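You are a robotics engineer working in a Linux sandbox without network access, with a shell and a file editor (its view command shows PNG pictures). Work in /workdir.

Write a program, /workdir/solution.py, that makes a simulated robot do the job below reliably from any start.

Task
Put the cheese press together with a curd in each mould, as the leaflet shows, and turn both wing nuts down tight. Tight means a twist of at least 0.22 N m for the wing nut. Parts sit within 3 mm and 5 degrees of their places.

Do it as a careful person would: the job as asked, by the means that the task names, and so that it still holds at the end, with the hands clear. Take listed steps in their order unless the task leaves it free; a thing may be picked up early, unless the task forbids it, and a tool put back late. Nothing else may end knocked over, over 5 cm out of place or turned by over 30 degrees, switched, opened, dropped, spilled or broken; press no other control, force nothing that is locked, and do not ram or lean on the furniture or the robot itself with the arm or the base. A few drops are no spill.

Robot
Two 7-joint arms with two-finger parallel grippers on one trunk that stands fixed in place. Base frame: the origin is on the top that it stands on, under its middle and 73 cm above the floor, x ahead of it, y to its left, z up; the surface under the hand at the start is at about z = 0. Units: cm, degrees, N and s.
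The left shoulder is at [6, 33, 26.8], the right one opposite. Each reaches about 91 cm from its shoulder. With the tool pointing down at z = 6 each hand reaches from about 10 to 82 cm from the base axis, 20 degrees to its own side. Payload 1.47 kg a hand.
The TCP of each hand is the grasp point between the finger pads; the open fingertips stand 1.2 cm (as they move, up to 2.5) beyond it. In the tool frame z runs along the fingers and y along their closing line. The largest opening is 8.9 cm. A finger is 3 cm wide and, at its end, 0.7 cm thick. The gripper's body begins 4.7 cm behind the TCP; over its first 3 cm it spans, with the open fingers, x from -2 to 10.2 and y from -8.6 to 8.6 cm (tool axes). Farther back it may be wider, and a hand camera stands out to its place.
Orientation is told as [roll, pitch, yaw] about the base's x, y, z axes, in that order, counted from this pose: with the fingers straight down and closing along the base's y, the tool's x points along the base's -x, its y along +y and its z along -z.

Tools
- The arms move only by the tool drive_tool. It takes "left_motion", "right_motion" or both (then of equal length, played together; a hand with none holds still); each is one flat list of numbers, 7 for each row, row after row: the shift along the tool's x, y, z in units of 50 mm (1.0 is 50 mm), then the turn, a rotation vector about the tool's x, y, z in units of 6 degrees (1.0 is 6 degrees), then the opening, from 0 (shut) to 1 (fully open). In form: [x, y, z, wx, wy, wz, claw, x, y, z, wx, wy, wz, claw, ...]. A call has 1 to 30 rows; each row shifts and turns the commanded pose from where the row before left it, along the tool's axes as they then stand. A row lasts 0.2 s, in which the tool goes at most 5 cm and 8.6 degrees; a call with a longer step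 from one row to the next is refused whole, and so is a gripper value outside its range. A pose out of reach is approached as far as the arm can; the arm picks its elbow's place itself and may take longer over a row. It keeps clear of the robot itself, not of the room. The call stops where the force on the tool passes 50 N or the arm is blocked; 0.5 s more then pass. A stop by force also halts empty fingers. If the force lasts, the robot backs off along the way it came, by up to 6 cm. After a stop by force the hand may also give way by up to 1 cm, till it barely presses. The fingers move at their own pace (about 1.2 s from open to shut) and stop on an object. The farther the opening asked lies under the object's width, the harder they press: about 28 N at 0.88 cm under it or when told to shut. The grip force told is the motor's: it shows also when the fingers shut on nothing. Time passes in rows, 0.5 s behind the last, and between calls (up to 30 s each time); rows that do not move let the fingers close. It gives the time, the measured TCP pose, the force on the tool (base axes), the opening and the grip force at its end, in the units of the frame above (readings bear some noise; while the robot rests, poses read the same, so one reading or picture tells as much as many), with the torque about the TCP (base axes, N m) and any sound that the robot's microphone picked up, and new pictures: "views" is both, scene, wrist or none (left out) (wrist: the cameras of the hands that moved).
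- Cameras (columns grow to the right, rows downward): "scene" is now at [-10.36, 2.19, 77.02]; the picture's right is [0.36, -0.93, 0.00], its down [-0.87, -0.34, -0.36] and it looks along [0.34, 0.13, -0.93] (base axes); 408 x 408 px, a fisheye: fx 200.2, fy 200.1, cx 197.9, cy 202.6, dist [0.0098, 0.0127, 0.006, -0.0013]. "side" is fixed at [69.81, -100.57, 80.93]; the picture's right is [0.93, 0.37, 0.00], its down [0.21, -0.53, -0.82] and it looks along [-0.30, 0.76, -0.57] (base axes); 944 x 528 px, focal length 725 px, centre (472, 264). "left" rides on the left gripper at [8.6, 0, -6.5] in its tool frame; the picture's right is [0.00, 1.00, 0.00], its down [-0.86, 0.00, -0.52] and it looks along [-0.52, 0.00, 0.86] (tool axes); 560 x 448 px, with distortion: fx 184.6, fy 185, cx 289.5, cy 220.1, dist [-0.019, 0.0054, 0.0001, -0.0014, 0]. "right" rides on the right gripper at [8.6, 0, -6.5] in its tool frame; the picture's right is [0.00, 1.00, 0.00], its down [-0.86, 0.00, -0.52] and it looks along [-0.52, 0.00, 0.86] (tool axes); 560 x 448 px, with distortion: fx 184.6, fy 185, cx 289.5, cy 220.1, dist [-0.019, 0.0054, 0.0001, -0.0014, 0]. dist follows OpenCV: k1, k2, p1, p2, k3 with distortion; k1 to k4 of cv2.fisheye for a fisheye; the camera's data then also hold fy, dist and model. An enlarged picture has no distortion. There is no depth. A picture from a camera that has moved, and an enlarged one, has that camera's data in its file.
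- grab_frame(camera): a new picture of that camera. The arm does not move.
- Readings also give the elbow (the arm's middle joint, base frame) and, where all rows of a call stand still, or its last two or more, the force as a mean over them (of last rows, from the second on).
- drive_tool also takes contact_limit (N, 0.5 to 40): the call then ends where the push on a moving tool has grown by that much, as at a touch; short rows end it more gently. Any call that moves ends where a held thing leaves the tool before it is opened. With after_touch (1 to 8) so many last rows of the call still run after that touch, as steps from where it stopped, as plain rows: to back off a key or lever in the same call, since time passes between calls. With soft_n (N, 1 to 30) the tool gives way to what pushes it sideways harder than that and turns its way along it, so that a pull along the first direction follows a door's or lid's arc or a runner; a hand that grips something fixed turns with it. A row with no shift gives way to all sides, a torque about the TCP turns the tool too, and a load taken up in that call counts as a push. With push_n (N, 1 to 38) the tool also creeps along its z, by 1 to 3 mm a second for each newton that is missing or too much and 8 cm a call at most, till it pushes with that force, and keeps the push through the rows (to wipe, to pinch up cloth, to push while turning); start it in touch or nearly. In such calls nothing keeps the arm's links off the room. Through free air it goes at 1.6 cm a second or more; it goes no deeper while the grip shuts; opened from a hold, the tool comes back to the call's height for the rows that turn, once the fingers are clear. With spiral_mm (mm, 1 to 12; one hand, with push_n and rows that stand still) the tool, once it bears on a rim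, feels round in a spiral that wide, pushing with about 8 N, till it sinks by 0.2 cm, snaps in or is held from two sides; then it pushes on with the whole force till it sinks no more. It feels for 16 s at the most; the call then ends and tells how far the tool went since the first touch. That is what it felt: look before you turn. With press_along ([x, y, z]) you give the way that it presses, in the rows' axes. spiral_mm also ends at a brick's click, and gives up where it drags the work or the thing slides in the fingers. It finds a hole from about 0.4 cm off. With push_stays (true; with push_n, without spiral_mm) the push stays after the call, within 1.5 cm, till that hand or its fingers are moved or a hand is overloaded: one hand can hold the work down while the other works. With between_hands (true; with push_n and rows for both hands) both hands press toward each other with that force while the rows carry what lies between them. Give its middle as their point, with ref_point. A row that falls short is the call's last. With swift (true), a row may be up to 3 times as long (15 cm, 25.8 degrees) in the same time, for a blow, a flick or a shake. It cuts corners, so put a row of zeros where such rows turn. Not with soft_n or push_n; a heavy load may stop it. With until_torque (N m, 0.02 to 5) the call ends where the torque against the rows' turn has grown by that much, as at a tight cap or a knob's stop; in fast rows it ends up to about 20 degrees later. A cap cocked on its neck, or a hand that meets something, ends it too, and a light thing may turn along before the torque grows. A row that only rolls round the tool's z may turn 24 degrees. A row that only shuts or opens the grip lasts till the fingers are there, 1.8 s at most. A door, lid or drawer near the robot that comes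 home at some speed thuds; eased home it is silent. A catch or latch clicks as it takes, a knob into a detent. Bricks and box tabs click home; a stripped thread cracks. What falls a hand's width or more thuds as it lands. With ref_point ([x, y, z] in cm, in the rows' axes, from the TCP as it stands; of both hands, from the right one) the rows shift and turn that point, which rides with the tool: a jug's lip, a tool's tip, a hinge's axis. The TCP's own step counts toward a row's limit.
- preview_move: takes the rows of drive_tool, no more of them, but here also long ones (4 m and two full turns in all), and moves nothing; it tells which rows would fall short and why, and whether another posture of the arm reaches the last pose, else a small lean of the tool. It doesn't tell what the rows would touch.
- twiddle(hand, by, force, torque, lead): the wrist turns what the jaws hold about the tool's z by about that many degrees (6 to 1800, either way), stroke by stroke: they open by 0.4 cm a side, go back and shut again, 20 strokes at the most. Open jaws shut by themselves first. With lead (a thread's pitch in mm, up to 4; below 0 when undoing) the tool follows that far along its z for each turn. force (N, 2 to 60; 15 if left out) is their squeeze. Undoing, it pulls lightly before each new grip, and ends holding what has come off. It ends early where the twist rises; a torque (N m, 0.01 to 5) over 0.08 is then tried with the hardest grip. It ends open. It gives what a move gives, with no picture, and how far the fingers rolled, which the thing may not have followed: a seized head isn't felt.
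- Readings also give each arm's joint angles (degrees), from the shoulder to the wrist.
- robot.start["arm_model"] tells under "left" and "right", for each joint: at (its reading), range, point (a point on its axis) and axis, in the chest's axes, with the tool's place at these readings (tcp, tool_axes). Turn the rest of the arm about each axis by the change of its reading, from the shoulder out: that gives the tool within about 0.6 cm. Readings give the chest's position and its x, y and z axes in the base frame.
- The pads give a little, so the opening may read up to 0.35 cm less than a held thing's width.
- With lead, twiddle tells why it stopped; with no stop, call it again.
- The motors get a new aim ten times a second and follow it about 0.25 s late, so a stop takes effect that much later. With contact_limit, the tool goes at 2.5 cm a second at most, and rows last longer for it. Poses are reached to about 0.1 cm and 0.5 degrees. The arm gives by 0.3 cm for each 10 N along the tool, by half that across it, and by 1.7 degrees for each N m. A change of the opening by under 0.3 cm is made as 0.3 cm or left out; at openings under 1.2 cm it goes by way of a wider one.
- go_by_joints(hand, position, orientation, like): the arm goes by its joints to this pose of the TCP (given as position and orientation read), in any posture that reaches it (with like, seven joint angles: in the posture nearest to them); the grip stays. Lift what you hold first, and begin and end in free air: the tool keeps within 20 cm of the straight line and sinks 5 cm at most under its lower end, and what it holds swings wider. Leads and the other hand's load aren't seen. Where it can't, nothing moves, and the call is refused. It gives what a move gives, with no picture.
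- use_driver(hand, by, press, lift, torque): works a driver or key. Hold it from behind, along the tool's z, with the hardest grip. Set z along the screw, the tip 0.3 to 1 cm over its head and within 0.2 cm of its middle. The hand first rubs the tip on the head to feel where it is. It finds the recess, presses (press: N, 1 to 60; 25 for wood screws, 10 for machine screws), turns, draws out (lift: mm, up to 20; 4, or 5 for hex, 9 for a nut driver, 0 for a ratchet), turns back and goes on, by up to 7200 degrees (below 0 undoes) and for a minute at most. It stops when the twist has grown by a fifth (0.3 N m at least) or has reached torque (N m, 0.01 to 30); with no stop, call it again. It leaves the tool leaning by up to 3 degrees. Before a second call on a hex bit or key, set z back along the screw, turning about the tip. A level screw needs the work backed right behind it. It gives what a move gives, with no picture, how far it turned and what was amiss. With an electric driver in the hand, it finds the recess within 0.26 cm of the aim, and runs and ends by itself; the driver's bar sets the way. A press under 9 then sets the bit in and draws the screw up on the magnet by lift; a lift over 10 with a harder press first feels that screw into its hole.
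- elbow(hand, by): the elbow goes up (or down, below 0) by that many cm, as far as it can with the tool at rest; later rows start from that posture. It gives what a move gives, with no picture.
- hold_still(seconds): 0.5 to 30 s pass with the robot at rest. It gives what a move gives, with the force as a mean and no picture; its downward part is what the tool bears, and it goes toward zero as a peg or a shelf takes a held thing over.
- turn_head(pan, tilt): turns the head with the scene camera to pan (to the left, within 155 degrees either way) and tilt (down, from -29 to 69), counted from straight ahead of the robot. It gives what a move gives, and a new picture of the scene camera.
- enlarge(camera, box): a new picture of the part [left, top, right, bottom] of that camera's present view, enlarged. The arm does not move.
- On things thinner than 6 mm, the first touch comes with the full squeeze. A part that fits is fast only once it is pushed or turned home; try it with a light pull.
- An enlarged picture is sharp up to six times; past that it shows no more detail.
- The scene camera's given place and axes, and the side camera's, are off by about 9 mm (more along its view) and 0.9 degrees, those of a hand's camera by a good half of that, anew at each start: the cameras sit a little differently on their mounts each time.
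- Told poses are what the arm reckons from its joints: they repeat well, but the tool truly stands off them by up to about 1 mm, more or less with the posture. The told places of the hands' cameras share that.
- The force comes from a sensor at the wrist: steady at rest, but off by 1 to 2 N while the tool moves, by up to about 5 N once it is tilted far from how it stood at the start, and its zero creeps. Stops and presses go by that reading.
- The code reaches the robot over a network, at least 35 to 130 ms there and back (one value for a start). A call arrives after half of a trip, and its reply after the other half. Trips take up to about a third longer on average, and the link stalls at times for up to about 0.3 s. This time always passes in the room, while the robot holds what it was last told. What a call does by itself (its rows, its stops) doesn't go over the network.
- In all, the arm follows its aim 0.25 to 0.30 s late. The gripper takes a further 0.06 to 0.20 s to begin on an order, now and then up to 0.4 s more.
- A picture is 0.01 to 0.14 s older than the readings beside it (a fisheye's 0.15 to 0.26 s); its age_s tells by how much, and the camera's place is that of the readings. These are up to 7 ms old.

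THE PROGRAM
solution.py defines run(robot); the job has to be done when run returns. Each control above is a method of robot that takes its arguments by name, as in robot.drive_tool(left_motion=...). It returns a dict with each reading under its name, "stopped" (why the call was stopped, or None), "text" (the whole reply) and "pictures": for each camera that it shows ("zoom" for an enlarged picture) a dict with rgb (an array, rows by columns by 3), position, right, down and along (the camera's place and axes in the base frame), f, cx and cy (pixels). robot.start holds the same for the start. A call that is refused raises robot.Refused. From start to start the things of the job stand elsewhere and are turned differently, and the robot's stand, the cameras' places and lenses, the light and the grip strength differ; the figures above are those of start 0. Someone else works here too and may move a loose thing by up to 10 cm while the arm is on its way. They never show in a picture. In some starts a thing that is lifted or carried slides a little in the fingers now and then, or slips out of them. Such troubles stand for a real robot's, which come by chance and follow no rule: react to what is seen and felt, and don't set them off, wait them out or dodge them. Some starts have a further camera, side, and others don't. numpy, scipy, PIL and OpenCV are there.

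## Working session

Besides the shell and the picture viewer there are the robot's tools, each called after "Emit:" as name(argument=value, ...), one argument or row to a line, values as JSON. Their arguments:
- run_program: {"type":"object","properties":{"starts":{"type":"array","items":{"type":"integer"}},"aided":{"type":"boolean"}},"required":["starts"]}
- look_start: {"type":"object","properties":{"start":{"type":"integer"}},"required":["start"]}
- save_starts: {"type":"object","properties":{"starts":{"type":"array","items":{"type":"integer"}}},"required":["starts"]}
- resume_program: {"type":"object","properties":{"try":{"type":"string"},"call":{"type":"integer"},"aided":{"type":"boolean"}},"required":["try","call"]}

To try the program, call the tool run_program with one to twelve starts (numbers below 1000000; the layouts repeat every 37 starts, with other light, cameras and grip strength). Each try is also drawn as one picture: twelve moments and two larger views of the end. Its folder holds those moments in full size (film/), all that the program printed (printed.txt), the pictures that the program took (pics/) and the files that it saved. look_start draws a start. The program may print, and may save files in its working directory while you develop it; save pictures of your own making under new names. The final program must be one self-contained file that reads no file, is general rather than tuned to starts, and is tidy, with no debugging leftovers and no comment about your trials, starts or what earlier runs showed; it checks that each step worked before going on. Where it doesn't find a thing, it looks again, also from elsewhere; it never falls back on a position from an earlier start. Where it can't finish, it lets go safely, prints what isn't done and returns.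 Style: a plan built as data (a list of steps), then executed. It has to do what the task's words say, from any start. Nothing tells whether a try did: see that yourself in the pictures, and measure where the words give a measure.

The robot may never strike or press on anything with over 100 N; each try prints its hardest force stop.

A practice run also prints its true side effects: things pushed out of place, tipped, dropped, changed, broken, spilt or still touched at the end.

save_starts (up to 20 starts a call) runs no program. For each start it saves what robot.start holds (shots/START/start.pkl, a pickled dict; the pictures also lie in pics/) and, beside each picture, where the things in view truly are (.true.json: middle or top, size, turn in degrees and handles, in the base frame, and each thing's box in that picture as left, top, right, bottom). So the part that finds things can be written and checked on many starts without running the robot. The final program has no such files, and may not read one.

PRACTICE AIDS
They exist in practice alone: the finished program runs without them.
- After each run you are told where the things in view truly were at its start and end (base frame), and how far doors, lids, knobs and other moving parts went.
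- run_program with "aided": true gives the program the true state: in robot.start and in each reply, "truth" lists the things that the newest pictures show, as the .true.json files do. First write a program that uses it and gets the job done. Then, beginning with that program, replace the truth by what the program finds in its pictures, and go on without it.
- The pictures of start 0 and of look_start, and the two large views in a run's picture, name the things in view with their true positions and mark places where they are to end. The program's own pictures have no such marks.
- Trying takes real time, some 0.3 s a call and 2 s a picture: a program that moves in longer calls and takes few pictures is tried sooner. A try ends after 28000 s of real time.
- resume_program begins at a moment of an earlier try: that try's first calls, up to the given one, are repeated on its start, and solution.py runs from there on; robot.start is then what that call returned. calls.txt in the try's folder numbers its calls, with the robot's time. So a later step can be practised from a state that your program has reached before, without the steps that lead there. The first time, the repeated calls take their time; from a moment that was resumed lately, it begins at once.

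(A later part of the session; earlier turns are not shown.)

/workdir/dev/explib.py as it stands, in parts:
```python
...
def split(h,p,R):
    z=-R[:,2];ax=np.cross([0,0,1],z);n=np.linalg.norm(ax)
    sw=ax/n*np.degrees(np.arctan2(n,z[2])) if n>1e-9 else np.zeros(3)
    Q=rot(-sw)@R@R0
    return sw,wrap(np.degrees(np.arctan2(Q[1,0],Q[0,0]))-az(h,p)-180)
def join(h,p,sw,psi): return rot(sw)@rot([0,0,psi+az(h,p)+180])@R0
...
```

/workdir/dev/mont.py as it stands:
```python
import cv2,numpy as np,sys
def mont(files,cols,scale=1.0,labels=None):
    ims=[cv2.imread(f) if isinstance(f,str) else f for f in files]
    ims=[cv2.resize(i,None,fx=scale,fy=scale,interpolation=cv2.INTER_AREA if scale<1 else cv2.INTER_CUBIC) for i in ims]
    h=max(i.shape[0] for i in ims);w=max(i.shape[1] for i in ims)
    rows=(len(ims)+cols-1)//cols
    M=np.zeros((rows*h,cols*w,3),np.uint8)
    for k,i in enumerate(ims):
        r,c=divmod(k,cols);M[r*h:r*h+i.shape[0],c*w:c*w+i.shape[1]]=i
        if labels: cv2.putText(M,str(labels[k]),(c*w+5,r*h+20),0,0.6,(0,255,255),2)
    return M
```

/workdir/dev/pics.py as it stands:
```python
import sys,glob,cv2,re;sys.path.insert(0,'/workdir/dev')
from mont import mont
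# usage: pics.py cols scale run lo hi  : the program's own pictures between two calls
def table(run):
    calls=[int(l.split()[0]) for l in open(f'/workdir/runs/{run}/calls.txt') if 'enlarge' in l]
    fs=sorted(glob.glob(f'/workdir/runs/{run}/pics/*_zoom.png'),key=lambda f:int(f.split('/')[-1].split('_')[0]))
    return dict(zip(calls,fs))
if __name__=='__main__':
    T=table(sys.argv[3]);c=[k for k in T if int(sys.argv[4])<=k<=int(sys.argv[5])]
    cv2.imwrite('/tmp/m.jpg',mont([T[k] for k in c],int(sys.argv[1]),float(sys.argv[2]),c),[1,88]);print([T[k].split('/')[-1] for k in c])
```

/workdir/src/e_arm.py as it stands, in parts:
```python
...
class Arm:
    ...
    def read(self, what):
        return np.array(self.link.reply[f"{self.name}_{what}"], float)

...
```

Emit:
run_program(
  starts=[96,97,98,99,100,101,102,103,104,105,106,107],
)

```text
start 96: the program ran to its end; ended at 1652 s after 1188 calls; force stops 0; side effects: none; picture: runs/055_start96/film.png
truly, at the start (base frame, cm): blue whey pan middle [26.0, 29.5, 2.0], turned -90.0 degrees; mould holder middle [38.8, 29.5, 2.7], turned -90.0 degrees; cheese mould middle [14.2, -12.5, 3.3], turned 63.0 degrees; curd round middle [33.2, -23.0, 3.1], turned -90.0 degrees; wooden plunger middle [41.5, -23.0, 4.6], turned -90.0 degrees; cheese mould middle [22.7, -27.7, 4.3], turned 155.0 degrees; curd round middle [32.0, -32.8, 3.1], turned -157.0 degrees; wooden plunger middle [41.5, -31.5, 4.6], turned -90.0 degrees; cheese mould middle [26.3, -42.8, 4.3], turned -102.0 degrees; curd round middle [40.4, -40.5, 3.1], turned -35.0 degrees; wooden plunger middle [47.8, -43.0, 4.6], turned -99.0 degrees; pale guide bar middle [23.5, -1.0, 1.7], turned -90.0 degrees; dark press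 bar middle [47.5, -1.0, 1.9], turned -90.0 degrees; red spacer middle [48.0, 26.0, 5.0], turned -90.0 degrees; thick washer middle [48.0, 38.0, 2.1], turned -90.0 degrees; red spacer middle [48.1, 22.0, 5.0], turned 176.0 degrees
truly, at the end (base frame, cm): blue whey pan middle [35.6, -1.0, 4.1], turned 90.0 degrees; mould holder middle [35.5, -0.9, 5.2], turned -90.0 degrees; cheese mould middle [35.4, 5.8, 6.7], turned 67.0 degrees; curd round middle [35.3, 5.9, 5.9], turned -89.0 degrees; wooden plunger middle [35.6, -7.6, 11.6], turned -93.0 degrees; cheese mould middle [35.5, -7.6, 6.7], turned 161.0 degrees; curd round middle [35.6, -0.9, 5.9], turned -155.0 degrees; wooden plunger middle [35.5, -1.0, 11.6], turned -88.0 degrees; cheese mould middle [35.5, -0.9, 6.7], turned -98.0 degrees; curd round middle [35.4, -7.4, 5.9], turned -32.0 degrees; wooden plunger middle [35.5, 5.8, 11.6], turned -100.0 degrees; pale guide bar middle [35.4, -1.1, 12.3], turned -90.0 degrees; dark press bar middle [35.6, -1.0, 16.1], turned -90.0 degrees; red spacer middle [35.5, 13.3, 7.6], turned -101.0 degrees; thick washer middle [35.5, -15.1, 17.2], turned -95.0 degrees; red spacer middle [35.5, -15.1, 7.6], turned 162.0 degrees
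At wing nut 2: the wing nut has shifted
The wing nuts took 0.76 and 1.04 N m.
The press is put together and both wing nuts are tight.

start 97: the program ran to its end; ended at 1694 s after 1291 calls; force stops 0; side effects: none; picture: runs/055_start97/film.png
truly, at the start (base frame, cm): blue whey pan middle [26.0, 34.5, 2.0], turned -90.0 degrees; mould holder middle [38.8, 34.5, 2.7], turned -90.0 degrees; cheese mould middle [15.7, -14.5, 3.3], turned 43.0 degrees; curd round middle [41.0, -29.9, 3.1], turned -6.0 degrees; wooden plunger middle [41.5, -18.0, 4.6], turned -90.0 degrees; cheese mould middle [24.5, -26.5, 4.3], turned -90.0 degrees; curd round middle [33.2, -26.5, 3.1], turned -90.0 degrees; wooden plunger middle [49.9, -24.7, 4.6], turned 116.0 degrees; cheese mould middle [28.5, -36.5, 4.3], turned 161.0 degrees; curd round middle [38.4, -36.5, 3.1], turned -93.0 degrees; wooden plunger middle [46.3, -36.7, 4.6], turned -170.0 degrees; pale guide bar middle [23.5, 4.0, 1.7], turned -90.0 degrees; dark press bar middle [47.5, 4.0, 1.9], turned -90.0 degrees; red spacer middle [50.5, 29.2, 5.0], turned -62.0 degrees; thick washer middle [48.0, 43.0, 2.1], turned -90.0 degrees; red spacer middle [49.2, 23.4, 5.0], turned -127.0 degrees
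truly, at the end (base frame, cm): blue whey pan middle [35.6, 4.0, 4.1], turned -90.0 degrees; mould holder middle [35.6, 3.9, 5.2], turned -90.0 degrees; cheese mould middle [35.7, 10.7, 6.7], turned 45.0 degrees; curd round middle [35.7, -3.1, 5.9], turned 8.0 degrees; wooden plunger middle [35.6, 4.0, 11.6], turned -90.0 degrees; cheese mould middle [35.6, -2.8, 6.7], turned -82.0 degrees; curd round middle [35.8, 10.7, 6.0], turned -92.0 degrees; wooden plunger middle [35.6, 10.7, 11.6], turned 113.0 degrees; cheese mould middle [35.5, 4.1, 6.7], turned 159.0 degrees; curd round middle [35.4, 4.2, 5.9], turned -96.0 degrees; wooden plunger middle [35.6, -2.7, 11.6], turned -164.0 degrees; pale guide bar middle [35.6, 3.9, 12.3], turned -90.0 degrees; dark press bar middle [35.6, 3.9, 16.1], turned -90.0 degrees; red spacer middle [35.5, 18.1, 7.6], turned -69.0 degrees; thick washer middle [35.6, 18.2, 17.3], turned -90.0 degrees; red spacer middle [35.5, -10.2, 7.6], turned -139.0 degrees
At plunger 2: the right hand did not get there: stopped in row 7 (right hand): the held thing left the tool; the commanded pose is now the measured one
At the guide bar: the left hand did not get there: stopped in row 3 (left hand): the held thing left the tool; the commanded pose is now the measured one
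The wing nuts took 0.85 and 1.05 N m.
The press is put together and both wing nuts are tight.

start 98: the program ran to its end; ended at 1838 s after 1338 calls; force stops 0; side effects: none; picture: runs/055_start98/film.png
truly, at the start (base frame, cm): blue whey pan middle [26.0, 39.5, 2.0], turned -90.0 degrees; mould holder middle [38.8, 39.5, 2.7], turned -90.0 degrees; cheese mould middle [23.5, -9.8, 4.3], turned -14.0 degrees; curd round middle [33.2, -13.0, 3.1], turned -90.0 degrees; wooden plunger middle [41.5, -13.0, 4.6], turned -90.0 degrees; cheese mould middle [18.7, -23.7, 4.0], turned 74.0 degrees; curd round middle [33.2, -21.5, 3.1], turned -90.0 degrees; wooden plunger middle [41.1, -19.7, 4.6], turned -91.0 degrees; cheese mould middle [20.8, -32.8, 4.3], turned 137.0 degrees; curd round middle [33.6, -28.7, 3.1], turned -93.0 degrees; wooden plunger middle [42.2, -32.0, 4.6], turned -139.0 degrees; pale guide bar middle [15.0, 10.6, 0.7], turned -96.0 degrees; dark press bar middle [48.6, 4.6, 1.9], turned -88.0 degrees; red spacer middle [45.8, 37.6, 5.0], turned -8.0 degrees; thick washer middle [48.0, 48.0, 2.1], turned -90.0 degrees; red spacer middle [44.9, 24.1, 5.0], turned -31.0 degrees
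truly, at the end (base frame, cm): blue whey pan middle [35.7, 8.9, 4.1], turned -90.0 degrees; mould holder middle [35.5, 9.0, 5.2], turned -90.0 degrees; cheese mould middle [35.6, 9.1, 6.7], turned -10.0 degrees; curd round middle [35.8, 2.2, 5.9], turned -92.0 degrees; wooden plunger middle [35.6, 2.3, 11.6], turned -89.0 degrees; cheese mould middle [35.7, 15.6, 6.7], turned -6.0 degrees; curd round middle [35.5, 9.2, 5.9], turned -91.0 degrees; wooden plunger middle [35.7, 15.7, 11.6], turned -98.0 degrees; cheese mould middle [35.6, 2.2, 6.7], turned -149.0 degrees; curd round middle [35.8, 15.6, 5.9], turned -86.0 degrees; wooden plunger middle [35.6, 9.0, 11.6], turned -139.0 degrees; pale guide bar middle [35.6, 8.9, 12.3], turned -90.0 degrees; dark press bar middle [35.7, 9.1, 16.1], turned -90.0 degrees; red spacer middle [35.7, 23.2, 7.6], turned -8.0 degrees; thick washer middle [35.5, -5.2, 17.2], turned -97.0 degrees; red spacer middle [35.5, -5.2, 7.6], turned -36.0 degrees
At curd 3: the right hand did not get there: stopped in row 3 (right hand): the held thing left the tool; the commanded pose is now the measured one
At wing nut 1: the left hand did not get there: stopped in row 8 (left hand): the held thing left the tool; the commanded pose is now the measured one
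The wing nuts took 1.36 and 1.25 N m.
The press is put together and both wing nuts are tight.

start 99: the program ran to its end; ended at 1493 s after 1110 calls; force stops 0; side effects: none; picture: runs/055_start99/film.png
truly, at the start (base frame, cm): blue whey pan middle [26.0, 39.5, 2.0], turned -90.0 degrees; mould holder middle [38.8, 39.5, 2.7], turned -90.0 degrees; cheese mould middle [24.5, -13.0, 4.3], turned -90.0 degrees; curd round middle [33.2, -13.0, 3.1], turned -90.0 degrees; wooden plunger middle [41.5, -13.0, 4.6], turned -90.0 degrees; cheese mould middle [21.0, -22.2, 4.3], turned 151.0 degrees; curd round middle [33.2, -21.5, 3.1], turned -90.0 degrees; wooden plunger middle [41.5, -21.5, 4.6], turned -90.0 degrees; cheese mould middle [20.6, -31.4, 4.3], turned -32.0 degrees; curd round middle [51.4, -35.5, 2.7], turned -117.0 degrees; wooden plunger middle [39.5, -32.9, 4.6], turned 40.0 degrees; pale guide bar middle [23.5, 9.0, 1.7], turned -90.0 degrees; dark press bar middle [47.5, 9.0, 1.9], turned -90.0 degrees; red spacer middle [48.0, 36.0, 5.0], turned -90.0 degrees; thick washer middle [48.0, 48.0, 2.1], turned -90.0 degrees; red spacer middle [46.0, 30.3, 5.0], turned -40.0 degrees
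truly, at the end (base frame, cm): blue whey pan middle [35.7, 9.0, 4.1], turned -90.0 degrees; mould holder middle [35.6, 9.0, 5.2], turned -90.0 degrees; cheese mould middle [35.7, 9.0, 6.7], turned -98.0 degrees; curd round middle [35.8, 2.4, 5.9], turned -90.0 degrees; wooden plunger middle [35.7, 2.3, 11.6], turned -89.0 degrees; cheese mould middle [35.7, 2.4, 6.7], turned 149.0 degrees; curd round middle [35.7, 9.0, 5.9], turned -90.0 degrees; wooden plunger middle [35.6, 15.7, 11.6], turned -87.0 degrees; cheese mould middle [35.6, 15.6, 6.7], turned -111.0 degrees; curd round middle [35.4, 15.7, 5.9], turned -143.0 degrees; wooden plunger middle [35.7, 8.9, 11.6], turned 40.0 degrees; pale guide bar middle [35.6, 9.1, 12.3], turned -90.0 degrees; dark press bar middle [35.7, 9.0, 16.1], turned -90.0 degrees; red spacer middle [35.5, -5.1, 7.6], turned -69.0 degrees; thick washer middle [35.6, -5.2, 17.2], turned -96.0 degrees; red spacer middle [35.5, 23.2, 7.6], turned -29.0 degrees
The wing nuts took 1.38 and 1.32 N m.
The press is put together and both wing nuts are tight.

start 100: the program ran to its end; ended at 1712 s after 1245 calls; force stops 0; side effects: none; picture: runs/055_start100/film.png
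truly, at the start (base frame, cm): blue whey pan middle [26.0, 34.5, 2.0], turned -90.0 degrees; mould holder middle [38.8, 34.5, 2.7], turned -90.0 degrees; cheese mould middle [15.2, -5.4, 3.3], turned -55.0 degrees; curd round middle [33.2, -18.0, 3.1], turned -90.0 degrees; wooden plunger middle [41.5, -18.0, 4.6], turned -90.0 degrees; cheese mould middle [18.1, -24.7, 3.9], turned 70.0 degrees; curd round middle [33.2, -26.5, 3.1], turned -90.0 degrees; wooden plunger middle [41.1, -28.7, 4.6], turned 90.0 degrees; cheese mould middle [22.5, -36.2, 4.3], turned 89.0 degrees; curd round middle [33.2, -35.0, 3.1], turned -90.0 degrees; wooden plunger middle [41.7, -37.8, 4.6], turned -163.0 degrees; pale guide bar middle [23.5, 4.0, 1.7], turned -90.0 degrees; dark press bar middle [47.5, 4.0, 1.9], turned -90.0 degrees; red spacer middle [46.4, 31.0, 5.0], turned -36.0 degrees; thick washer middle [48.0, 43.0, 2.1], turned -90.0 degrees; red spacer middle [51.4, 26.3, 5.0], turned 90.0 degrees
truly, at the end (base frame, cm): blue whey pan middle [35.6, 4.0, 4.1], turned -90.0 degrees; mould holder middle [35.5, 4.1, 5.2], turned -90.0 degrees; cheese mould middle [35.6, 10.8, 6.7], turned -106.0 degrees; curd round middle [35.5, -2.6, 5.9], turned -93.0 degrees; wooden plunger middle [35.6, 4.0, 11.6], turned -89.0 degrees; cheese mould middle [35.5, -2.6, 6.7], turned 161.0 degrees; curd round middle [35.7, 10.9, 5.9], turned -92.0 degrees; wooden plunger middle [35.7, 10.7, 11.6], turned 93.0 degrees; cheese mould middle [35.6, 4.1, 6.7], turned 81.0 degrees; curd round middle [35.7, 4.0, 5.9], turned -87.0 degrees; wooden plunger middle [35.4, -2.6, 11.6], turned -167.0 degrees; pale guide bar middle [35.6, 4.1, 12.3], turned -90.0 degrees; dark press bar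 middle [35.6, 4.1, 16.1], turned -90.0 degrees; red spacer middle [35.6, 18.3, 7.6], turned -34.0 degrees; thick washer middle [35.4, -10.2, 17.2], turned -90.0 degrees; red spacer middle [35.5, -10.1, 7.6], turned 95.0 degrees
At mould 1: the fingers missed the mould
The wing nuts took 0.75 and 1.07 N m.
The press is put together and both wing nuts are tight.

start 101: the program ran to its end; ended at 1562 s after 1164 calls; force stops 0; side effects: none; picture: runs/055_start101/film.png
truly, at the start (base frame, cm): blue whey pan middle [26.0, 4.5, 2.0], turned -90.0 degrees; mould holder middle [38.8, 4.5, 2.7], turned -90.0 degrees; cheese mould middle [15.0, -43.6, 3.3], turned 118.0 degrees; curd round middle [33.2, -48.0, 3.1], turned -90.0 degrees; wooden plunger middle [41.5, -48.0, 4.6], turned -90.0 degrees; cheese mould middle [13.8, -58.5, 3.3], turned -124.0 degrees; curd round middle [31.4, -55.7, 3.1], turned -49.0 degrees; wooden plunger middle [41.5, -56.5, 4.6], turned -90.0 degrees; cheese mould middle [24.5, -65.0, 4.3], turned -90.0 degrees; curd round middle [33.2, -65.0, 3.1], turned -90.0 degrees; wooden plunger middle [50.7, -70.6, 4.2], turned 149.0 degrees; pale guide bar middle [24.0, -27.3, 1.7], turned -93.0 degrees; dark press bar middle [47.5, -26.0, 1.9], turned -90.0 degrees; red spacer middle [50.0, -0.3, 5.0], turned -67.0 degrees; thick washer middle [48.0, 13.0, 2.1], turned -90.0 degrees; red spacer middle [49.5, -6.8, 5.0], turned 171.0 degrees
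truly, at the end (base frame, cm): blue whey pan middle [35.7, -26.1, 4.1], turned -90.0 degrees; mould holder middle [35.7, -26.0, 5.2], turned -90.0 degrees; cheese mould middle [35.7, -19.3, 6.7], turned 84.0 degrees; curd round middle [35.9, -32.4, 5.9], turned -90.0 degrees; wooden plunger middle [35.7, -26.0, 11.6], turned -85.0 degrees; cheese mould middle [35.7, -32.6, 6.7], turned -130.0 degrees; curd round middle [35.7, -26.1, 5.9], turned -48.0 degrees; wooden plunger middle [35.7, -32.5, 11.6], turned -91.0 degrees; cheese mould middle [35.6, -26.0, 6.7], turned -90.0 degrees; curd round middle [35.6, -19.6, 6.0], turned -96.0 degrees; wooden plunger middle [35.6, -19.2, 11.6], turned 175.0 degrees; pale guide bar middle [35.6, -25.9, 12.3], turned -90.0 degrees; dark press bar middle [35.7, -25.9, 16.1], turned -90.0 degrees; red spacer middle [35.6, -40.2, 7.6], turned -46.0 degrees; thick washer middle [35.7, -11.7, 17.3], turned -81.0 degrees; red spacer middle [35.6, -11.8, 7.6], turned -175.0 degrees
The wing nuts took 1.35 and 0.82 N m.
The press is put together and both wing nuts are tight.

start 102: the program ran to its end; ended at 2233 s after 1619 calls; force stops 0; side effects: wj plunger2 on the floor; picture: runs/055_start102/film.png
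truly, at the start (base frame, cm): blue whey pan middle [26.0, 34.5, 2.0], turned -90.0 degrees; mould holder middle [38.8, 34.5, 2.7], turned -90.0 degrees; cheese mould middle [14.3, -17.7, 3.3], turned 118.0 degrees; curd round middle [33.9, -19.9, 3.1], turned 11.0 degrees; wooden plunger middle [41.5, -18.0, 4.6], turned -90.0 degrees; cheese mould middle [24.5, -26.5, 4.3], turned -90.0 degrees; curd round middle [33.2, -26.5, 3.1], turned -90.0 degrees; wooden plunger middle [44.0, -26.5, 4.6], turned -173.0 degrees; cheese mould middle [23.6, -34.0, 4.3], turned 81.0 degrees; curd round middle [38.4, -38.8, 3.1], turned 116.0 degrees; wooden plunger middle [48.0, -40.8, 4.2], turned 79.0 degrees; pale guide bar middle [23.5, 4.0, 1.7], turned -90.0 degrees; dark press bar middle [47.5, 4.0, 1.9], turned -90.0 degrees; red spacer middle [48.0, 31.0, 5.0], turned -90.0 degrees; thick washer middle [48.0, 43.0, 2.1], turned -90.0 degrees; red spacer middle [50.0, 27.3, 5.0], turned -90.0 degrees
truly, at the end (base frame, cm): blue whey pan middle [35.5, 3.9, 4.1], turned -90.0 degrees; mould holder middle [35.5, 4.0, 5.2], turned -90.0 degrees; cheese mould middle [35.5, 10.7, 6.8], turned 122.0 degrees; curd round middle [35.5, -2.5, 6.0], turned 16.0 degrees; wooden plunger middle [35.5, 4.1, 11.7], turned -91.0 degrees; cheese mould middle [35.6, 4.0, 6.7], turned -90.0 degrees; curd round middle [35.5, 10.7, 6.0], turned -91.0 degrees; wooden plunger middle [35.6, -2.5, 11.7], turned -178.0 degrees; cheese mould middle [35.6, -2.6, 6.7], turned 80.0 degrees; curd round middle [35.4, 4.1, 6.0], turned 119.0 degrees; wooden plunger middle [48.2, -47.8, -69.4], turned 74.0 degrees; pale guide bar middle [23.5, 4.0, 1.7], turned -90.0 degrees; dark press bar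 middle [47.5, 4.0, 1.9], turned -90.0 degrees; red spacer middle [48.0, 31.0, 5.0], turned -90.0 degrees; thick washer middle [48.0, 43.0, 2.1], turned -90.0 degrees; red spacer middle [50.0, 27.3, 5.0], turned -90.0 degrees
At plunger 3: the right hand did not get there: stopped in row 4 (right hand): the held thing left the tool; the commanded pose is now the measured one
At plunger 3: no plunger is to be seen
At plunger 3: no plunger is to be seen
At plunger 3: no plunger is to be seen
At plunger 3: no plunger is to be seen
At plunger 3: no plunger is to be seen
At plunger 3: no plunger is to be seen
Not done: plunger 3, spacer 1, spacer 2, the guide bar, the press bar, washer 1, washer 2, wing nut 1, wing nut 2, running down wing nut 2, running down wing nut 1, tightening the wing nuts.

start 103: the program ran to its end; ended at 1664 s after 1242 calls; force stops 0; side effects: none; picture: runs/055_start103/film.png
truly, at the start (base frame, cm): blue whey pan middle [26.0, 34.5, 2.0], turned -90.0 degrees; mould holder middle [38.8, 34.5, 2.7], turned -90.0 degrees; cheese mould middle [24.5, -18.0, 4.3], turned -90.0 degrees; curd round middle [25.6, -29.6, 3.1], turned 20.0 degrees; wooden plunger middle [41.5, -18.0, 4.6], turned -90.0 degrees; cheese mould middle [16.5, -23.5, 3.3], turned -173.0 degrees; curd round middle [34.0, -26.0, 3.1], turned 120.0 degrees; wooden plunger middle [41.5, -26.5, 4.6], turned -90.0 degrees; cheese mould middle [31.1, -38.5, 4.3], turned 81.0 degrees; curd round middle [53.3, -37.5, 2.7], turned 3.0 degrees; wooden plunger middle [41.3, -38.5, 4.6], turned -153.0 degrees; pale guide bar middle [14.2, 5.6, 1.3], turned -69.0 degrees; dark press bar middle [47.5, 4.0, 1.9], turned -90.0 degrees; red spacer middle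 [50.0, 30.5, 5.0], turned 122.0 degrees; thick washer middle [48.0, 43.0, 2.1], turned -90.0 degrees; red spacer middle [45.6, 22.7, 5.0], turned -178.0 degrees
truly, at the end (base frame, cm): blue whey pan middle [35.6, 3.8, 4.1], turned -90.0 degrees; mould holder middle [35.6, 3.9, 5.2], turned -90.0 degrees; cheese mould middle [35.6, -2.7, 6.7], turned -86.0 degrees; curd round middle [35.6, -2.7, 5.9], turned 13.0 degrees; wooden plunger middle [35.7, 10.7, 11.6], turned -97.0 degrees; cheese mould middle [35.5, 10.6, 6.7], turned 85.0 degrees; curd round middle [35.7, 3.8, 5.9], turned 118.0 degrees; wooden plunger middle [35.6, 4.0, 11.6], turned -90.0 degrees; cheese mould middle [35.6, 3.9, 6.7], turned 76.0 degrees; curd round middle [35.4, 10.8, 5.9], turned 51.0 degrees; wooden plunger middle [35.5, -2.7, 11.6], turned -150.0 degrees; pale guide bar middle [35.6, 3.9, 12.3], turned -90.0 degrees; dark press bar middle [35.6, 4.1, 16.1], turned -90.0 degrees; red spacer middle [35.5, -10.2, 7.6], turned 111.0 degrees; thick washer middle [35.5, -10.3, 17.2], turned -81.0 degrees; red spacer middle [35.6, 18.1, 7.6], turned -165.0 degrees
The wing nuts took 1.34 and 1.27 N m.
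The press is put together and both wing nuts are tight.

start 104: the program ran to its end; ended at 1600 s after 1180 calls; force stops 0; side effects: none; picture: runs/055_start104/film.png
truly, at the start (base frame, cm): blue whey pan middle [26.0, 24.5, 2.0], turned -90.0 degrees; mould holder middle [38.8, 24.5, 2.7], turned -90.0 degrees; cheese mould middle [21.9, -24.3, 4.3], turned 23.0 degrees; curd round middle [33.2, -28.0, 3.1], turned -90.0 degrees; wooden plunger middle [41.5, -28.0, 4.6], turned -90.0 degrees; cheese mould middle [21.6, -36.8, 4.3], turned -18.0 degrees; curd round middle [33.2, -36.5, 3.1], turned -90.0 degrees; wooden plunger middle [42.4, -38.9, 4.6], turned -178.0 degrees; cheese mould middle [24.5, -45.0, 4.3], turned -90.0 degrees; curd round middle [37.3, -46.8, 3.1], turned 152.0 degrees; wooden plunger middle [54.0, -47.8, 4.1], turned 114.0 degrees; pale guide bar middle [15.6, 3.2, 0.7], turned 95.0 degrees; dark press bar middle [47.5, -6.0, 1.9], turned -90.0 degrees; red spacer middle [47.9, 42.1, 1.1], turned -171.0 degrees; thick washer middle [48.0, 33.0, 2.1], turned -90.0 degrees; red spacer middle [49.4, 15.5, 5.0], turned -126.0 degrees
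truly, at the end (base frame, cm): blue whey pan middle [35.7, -6.0, 4.1], turned 90.0 degrees; mould holder middle [35.6, -5.8, 5.2], turned -90.0 degrees; cheese mould middle [35.4, -12.6, 6.7], turned 28.0 degrees; curd round middle [35.7, -6.1, 5.9], turned -87.0 degrees; wooden plunger middle [35.5, -6.0, 11.6], turned -89.0 degrees; cheese mould middle [35.7, 0.8, 6.7], turned -22.0 degrees; curd round middle [35.3, -12.4, 5.9], turned -91.0 degrees; wooden plunger middle [35.5, -12.7, 11.6], turned 179.0 degrees; cheese mould middle [35.6, -5.9, 6.7], turned -91.0 degrees; curd round middle [35.6, 0.9, 5.9], turned 162.0 degrees; wooden plunger middle [35.7, 0.8, 11.6], turned 112.0 degrees; pale guide bar middle [35.6, -5.9, 12.3], turned 90.0 degrees; dark press bar middle [35.6, -6.0, 16.1], turned -90.0 degrees; red spacer middle [35.5, -20.1, 7.6], turned -171.0 degrees; thick washer middle [35.7, 8.2, 17.3], turned -86.0 degrees; red spacer middle [35.5, 8.3, 7.6], turned -133.0 degrees
The wing nuts took 1.41 and 1.34 N m.
The press is put together and both wing nuts are tight.

start 105: the program ran to its end; ended at 1740 s after 1276 calls; force stops 0; side effects: none; picture: runs/055_start105/film.png
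truly, at the start (base frame, cm): blue whey pan middle [26.0, 14.5, 2.0], turned -90.0 degrees; mould holder middle [38.8, 14.5, 2.7], turned -90.0 degrees; cheese mould middle [21.4, -36.9, 4.3], turned -46.0 degrees; curd round middle [33.2, -38.0, 3.1], turned -90.0 degrees; wooden plunger middle [41.5, -38.0, 4.6], turned -90.0 degrees; cheese mould middle [14.9, -46.8, 3.3], turned 142.0 degrees; curd round middle [35.4, -45.9, 3.1], turned -169.0 degrees; wooden plunger middle [42.7, -45.2, 4.6], turned 158.0 degrees; cheese mould middle [22.0, -56.2, 4.3], turned 78.0 degrees; curd round middle [33.2, -55.0, 3.1], turned -90.0 degrees; wooden plunger middle [53.6, -46.8, 4.2], turned 108.0 degrees; pale guide bar middle [14.3, -12.4, 0.7], turned 98.0 degrees; dark press bar middle [47.5, -16.0, 1.9], turned -90.0 degrees; red spacer middle [48.0, 11.0, 5.0], turned -90.0 degrees; thick washer middle [48.0, 23.0, 2.1], turned -90.0 degrees; red spacer middle [48.0, 5.5, 5.0], turned -90.0 degrees
truly, at the end (base frame, cm): blue whey pan middle [35.7, -15.9, 4.1], turned -90.0 degrees; mould holder middle [35.7, -15.9, 5.2], turned 90.0 degrees; cheese mould middle [35.6, -22.7, 6.7], turned 33.0 degrees; curd round middle [35.7, -22.8, 5.9], turned -95.0 degrees; wooden plunger middle [35.7, -15.9, 11.6], turned -86.0 degrees; cheese mould middle [35.7, -9.3, 6.7], turned 115.0 degrees; curd round middle [35.9, -15.7, 5.9], turned -163.0 degrees; wooden plunger middle [35.6, -22.6, 11.6], turned 152.0 degrees; cheese mould middle [35.8, -15.8, 6.7], turned 81.0 degrees; wooden plunger middle [35.6, -9.3, 11.6], turned 109.0 degrees; pale guide bar middle [35.7, -15.9, 12.3], turned 90.0 degrees; dark press bar middle [35.7, -16.0, 16.1], turned -90.0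 degrees; red spacer middle [35.6, -1.8, 7.6], turned -79.0 degrees; thick washer middle [35.7, -1.7, 17.3], turned -83.0 degrees; red spacer middle [35.5, -30.0, 7.6], turned -79.0 degrees; thick washer middle [35.5, -30.1, 17.2], turned -90.0 degrees
At plunger 3: the right hand has no free way
At wing nut 1: the right hand did not get there: stopped in row 3 (right hand): the held thing left the tool; the commanded pose is now the measured one
The wing nuts took 0.76 and 1.27 N m.
The press is put together and both wing nuts are tight.

start 106: the program ran to its end; ended at 1635 s after 1238 calls; force stops 0; side effects: none; picture: runs/055_start106/film.png
truly, at the start (base frame, cm): blue whey pan middle [26.0, 34.5, 2.0], turned -90.0 degrees; mould holder middle [38.8, 34.5, 2.7], turned -90.0 degrees; cheese mould middle [15.6, -21.5, 3.3], turned 12.0 degrees; curd round middle [32.6, -19.6, 3.1], turned 153.0 degrees; wooden plunger middle [41.5, -18.0, 4.6], turned -90.0 degrees; cheese mould middle [24.5, -26.5, 4.3], turned -90.0 degrees; curd round middle [33.2, -26.5, 3.1], turned -90.0 degrees; wooden plunger middle [40.5, -29.3, 4.6], turned -41.0 degrees; cheese mould middle [21.8, -37.4, 4.3], turned -83.0 degrees; curd round middle [48.5, -30.7, 3.1], turned -158.0 degrees; wooden plunger middle [36.4, -38.7, 4.6], turned -102.0 degrees; pale guide bar middle [23.5, 4.0, 1.7], turned -90.0 degrees; dark press bar middle [47.5, 4.0, 1.9], turned -90.0 degrees; red spacer middle [48.0, 31.0, 5.0], turned -90.0 degrees; thick washer middle [48.0, 43.0, 2.1], turned -90.0 degrees; red spacer middle [48.0, 25.5, 5.0], turned -90.0 degrees
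truly, at the end (base frame, cm): blue whey pan middle [35.7, 4.0, 4.1], turned -90.0 degrees; mould holder middle [35.6, 4.0, 5.2], turned -90.0 degrees; cheese mould middle [35.7, 10.7, 6.7], turned -99.0 degrees; curd round middle [35.7, -2.6, 5.9], turned 159.0 degrees; wooden plunger middle [35.8, 10.8, 11.6], turned -95.0 degrees; cheese mould middle [35.6, 4.0, 6.7], turned -81.0 degrees; curd round middle [35.7, 4.0, 5.9], turned -96.0 degrees; wooden plunger middle [35.6, 4.0, 11.6], turned -41.0 degrees; cheese mould middle [35.6, -2.6, 6.7], turned -7.0 degrees; curd round middle [35.9, 10.7, 5.9], turned -164.0 degrees; wooden plunger middle [35.6, -2.7, 11.6], turned -106.0 degrees; pale guide bar middle [35.6, 4.1, 12.3], turned -90.0 degrees; dark press bar middle [35.7, 4.1, 16.1], turned -90.0 degrees; red spacer middle [35.5, -10.1, 7.6], turned -105.0 degrees; thick washer middle [35.6, -10.2, 17.2], turned -97.0 degrees; red spacer middle [35.6, 18.2, 7.6], turned -104.0 degrees
At mould 1: the fingers met something beside the mould
The wing nuts took 1.39 and 1.39 N m.
The press is put together and both wing nuts are tight.

start 107: the program ran to its end; ended at 1652 s after 1257 calls; force stops 0; side effects: none; picture: runs/055_start107/film.png
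truly, at the start (base frame, cm): blue whey pan middle [26.0, 34.5, 2.0], turned -90.0 degrees; mould holder middle [38.8, 34.5, 2.7], turned -90.0 degrees; cheese mould middle [14.1, -15.9, 3.3], turned 22.0 degrees; curd round middle [31.8, -17.0, 3.1], turned 113.0 degrees; wooden plunger middle [41.5, -18.0, 4.6], turned -90.0 degrees; cheese mould middle [24.5, -26.5, 4.3], turned -90.0 degrees; curd round middle [33.2, -26.5, 3.1], turned -90.0 degrees; wooden plunger middle [41.5, -26.5, 4.6], turned -90.0 degrees; cheese mould middle [21.3, -40.8, 3.9], turned 104.0 degrees; curd round middle [33.2, -35.0, 3.1], turned -90.0 degrees; wooden plunger middle [43.8, -34.8, 4.6], turned -16.0 degrees; pale guide bar middle [23.5, 4.0, 1.7], turned -90.0 degrees; dark press bar middle [47.5, 4.0, 1.9], turned -90.0 degrees; red spacer middle [46.5, 32.4, 5.0], turned 89.0 degrees; thick washer middle [48.0, 43.0, 2.1], turned -90.0 degrees; red spacer middle [50.5, 25.8, 5.0], turned 33.0 degrees
truly, at the end (base frame, cm): blue whey pan middle [35.6, 4.0, 4.1], turned -90.0 degrees; mould holder middle [35.5, 4.0, 5.2], turned -91.0 degrees; cheese mould middle [35.5, 10.7, 6.7], turned 14.0 degrees; curd round middle [35.6, 10.5, 5.9], turned 136.0 degrees; wooden plunger middle [35.6, -2.7, 11.6], turned -94.0 degrees; cheese mould middle [35.7, 3.9, 6.7], turned -84.0 degrees; curd round middle [35.7, 3.8, 5.9], turned -90.0 degrees; wooden plunger middle [35.6, 4.1, 11.6], turned -90.0 degrees; cheese mould middle [35.6, -2.7, 6.7], turned 134.0 degrees; curd round middle [35.4, -2.8, 5.9], turned -86.0 degrees; wooden plunger middle [35.7, 10.7, 11.6], turned -19.0 degrees; pale guide bar middle [35.6, 4.0, 12.3], turned -90.0 degrees; dark press bar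 middle [35.6, 4.1, 16.1], turned -90.0 degrees; red spacer middle [35.4, -10.3, 7.6], turned -143.0 degrees; thick washer middle [35.5, -10.2, 17.2], turned -98.0 degrees; red spacer middle [35.6, 18.2, 7.6], turned 27.0 degrees
At mould 3: the left hand has no free way
At spacer 1: the left hand did not get there: stopped in row 3 (left hand): the held thing left the tool; the commanded pose is now the measured one
At spacer 2: the spacer has shifted
At spacer 2: the fingers met something beside the spacer
The wing nuts took 0.80 and 1.24 N m.
The press is put together and both wing nuts are tight.
```

```bash
cd /workdir; python3 - <<'E'
import glob,re
for f in sorted(glob.glob('runs/05[245]_*/calls.txt')):
    P=open(f.replace('calls','printed')).read()
    if 'left the tool' not in P: continue
    L=[l.split() for l in open(f)]
    t=[float(l[1]) for l in L];k=[l[3] for l in L]
    S=[re.sub(r': the .* in row (\d+).*',r' row \1',l)[:40] for l in P.split('\n') if l.startswith('At ') and 'to be seen' not in l]
    print(f[5:-10],S)
    for i in range(10,len(L)-1):
        if k[i]=='hold_still' and k[i+1] not in('enlarge','hold_still') and k[i-1]=='drive_tool' and ('102' in f or '72' in f or '_start97' in f):
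            print('    ',i+1,' '.join(f'{k[j][:5]}({t[j]-t[j-1]:.1f})' for j in range(i-9,i+1)))
E
python3 dev/pics.py 4 0.6 055_start102 335 385 | cut -c1-100
```

```text
052_start72 ['At plunger 3 row 6']
     382 drive(1.9) drive(3.2) drive(1.4) drive(1.2) drive(1.2) hold_(1.1) enlar(0.1) previ(0.2) drive(1.6) hold_(1.6)
052_start75 ['At plunger 2: the fingers missed the plu', 'At wing nut 1 row 16']
052_start76 ['At the pan row 5', 'At plunger 1 row 6', 'At plunger 2 row 3', 'At wing nut 1: the left hand has no free', 'At wing nut 1: the left hand has no free', 'At wing nut 1 row 3']
052_start77 ['At mould 2: the left hand has no free wa', 'At mould 2: the left hand has no free wa', 'At the guide bar row 4']
052_start79 ['At wing nut 1 row 9']
052_start80 ['At mould 2 row 4', 'At mould 2: the fingers missed the mould', 'At mould 3 row 30']
052_start81 ['At mould 1 row 8']
052_start83 ['At the pan row 3', 'At curd 3 row 7', 'At curd 3: the curd has shifted', 'At curd 3: the right hand has no free wa', 'At wing nut 2 row 11']
054_start84 ['At the pan: the fingers met something be', "At the pan: can't multiply sequence by n", 'At the pan row 1', 'At curd 3 row 3', 'At curd 3 row 1', "At wing nut 1: can't multiply sequence b", 'At wing nut 1: the wing nut is no longer', "At wing nut 2: can't multiply sequence b", "At wing nut 2: can't multiply sequence b", 'At wing nut 2: the wing nut is no longer']
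054_start86 ['At the pan row 5', 'At the pan: the left hand did not get th', "At the pan: can't multiply sequence by n", 'At mould 1: the mould is not as it shoul', "At wing nut 1: can't multiply sequence b", "At wing nut 1: can't multiply sequence b", 'At wing nut 1: the wing nut is no longer', "At wing nut 2: can't multiply sequence b", "At wing nut 2: can't multiply sequence b", 'At wing nut 2: the wing nut is no longer']
054_start87 ['At curd 1 row 3', "At wing nut 1: can't multiply sequence b", "At wing nut 1: can't multiply sequence b", 'At wing nut 2: the right hand has no fre', 'At wing nut 2: the right hand has no fre', "At wing nut 2: can't multiply sequence b", "At wing nut 2: can't multiply sequence b", 'At wing nut 2: the wing nut is no longer']
054_start89 ['At the mould holder: the mould holder is', 'At curd 1 row 3', 'At curd 3: the curd is no longer where i', 'At wing nut 1 row 10', "At wing nut 1: can't multiply sequence b", 'At wing nut 1: the wing nut is no longer', "At wing nut 2: can't multiply sequence b", 'At wing nut 2: the wing nut is no longer']
054_start92 ['At the guide bar row 3', "At wing nut 1: can't multiply sequence b", 'At wing nut 1: the wing nut is no longer', "At wing nut 2: can't multiply sequence b", "At wing nut 2: can't multiply sequence b", 'At wing nut 2: the wing nut is no longer']
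054_start93 ['At curd 2 row 4', 'At the press bar row 3', "At wing nut 1: can't multiply sequence b", 'At wing nut 1: the wing nut is no longer', "At wing nut 2: can't multiply sequence b", "At wing nut 2: can't multiply sequence b", 'At wing nut 2: the wing nut is no longer']
054_start94 ['At curd 3 row 3', 'At curd 3: the fingers missed the curd', 'At wing nut 1: the left hand did not get', "At wing nut 1: can't multiply sequence b", 'At wing nut 1: the wing nut is no longer', 'At wing nut 1: the wing nut has shifted', "At wing nut 2: can't multiply sequence b", "At wing nut 2: can't multiply sequence b", 'At wing nut 2: the wing nut is no longer']
055_start102 ['At plunger 3 row 4']
     381 drive(2.6) drive(3.2) drive(1.3) drive(1.2) drive(1.1) hold_(1.1) enlar(0.0) previ(0.2) drive(1.5) hold_(1.5)
055_start105 ['At plunger 3: the right hand has no free', 'At wing nut 1 row 3']
055_start107 ['At mould 3: the left hand has no free wa', 'At spacer 1 row 3', 'At spacer 2: the spacer has shifted', 'At spacer 2: the fingers met something b']
055_start97 ['At plunger 2 row 7', 'At the guide bar row 3']
     357 drive(2.7) drive(3.1) drive(1.4) drive(1.2) drive(1.2) hold_(1.1) enlar(0.1) previ(0.2) drive(1.9) hold_(1.5)
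     499 previ(0.1) drive(1.8) hold_(1.1) enlar(0.0) drive(1.9) drive(3.2) drive(1.2) drive(1.2) drive(1.5) hold_(1.6)
055_start98 ['At curd 3 row 3', 'At wing nut 1 row 8']
['376_zoom.png', '382_zoom.png', '389_zoom.png', '393_zoom.png', '397_zoom.png', '404_zoom.png', '40
```

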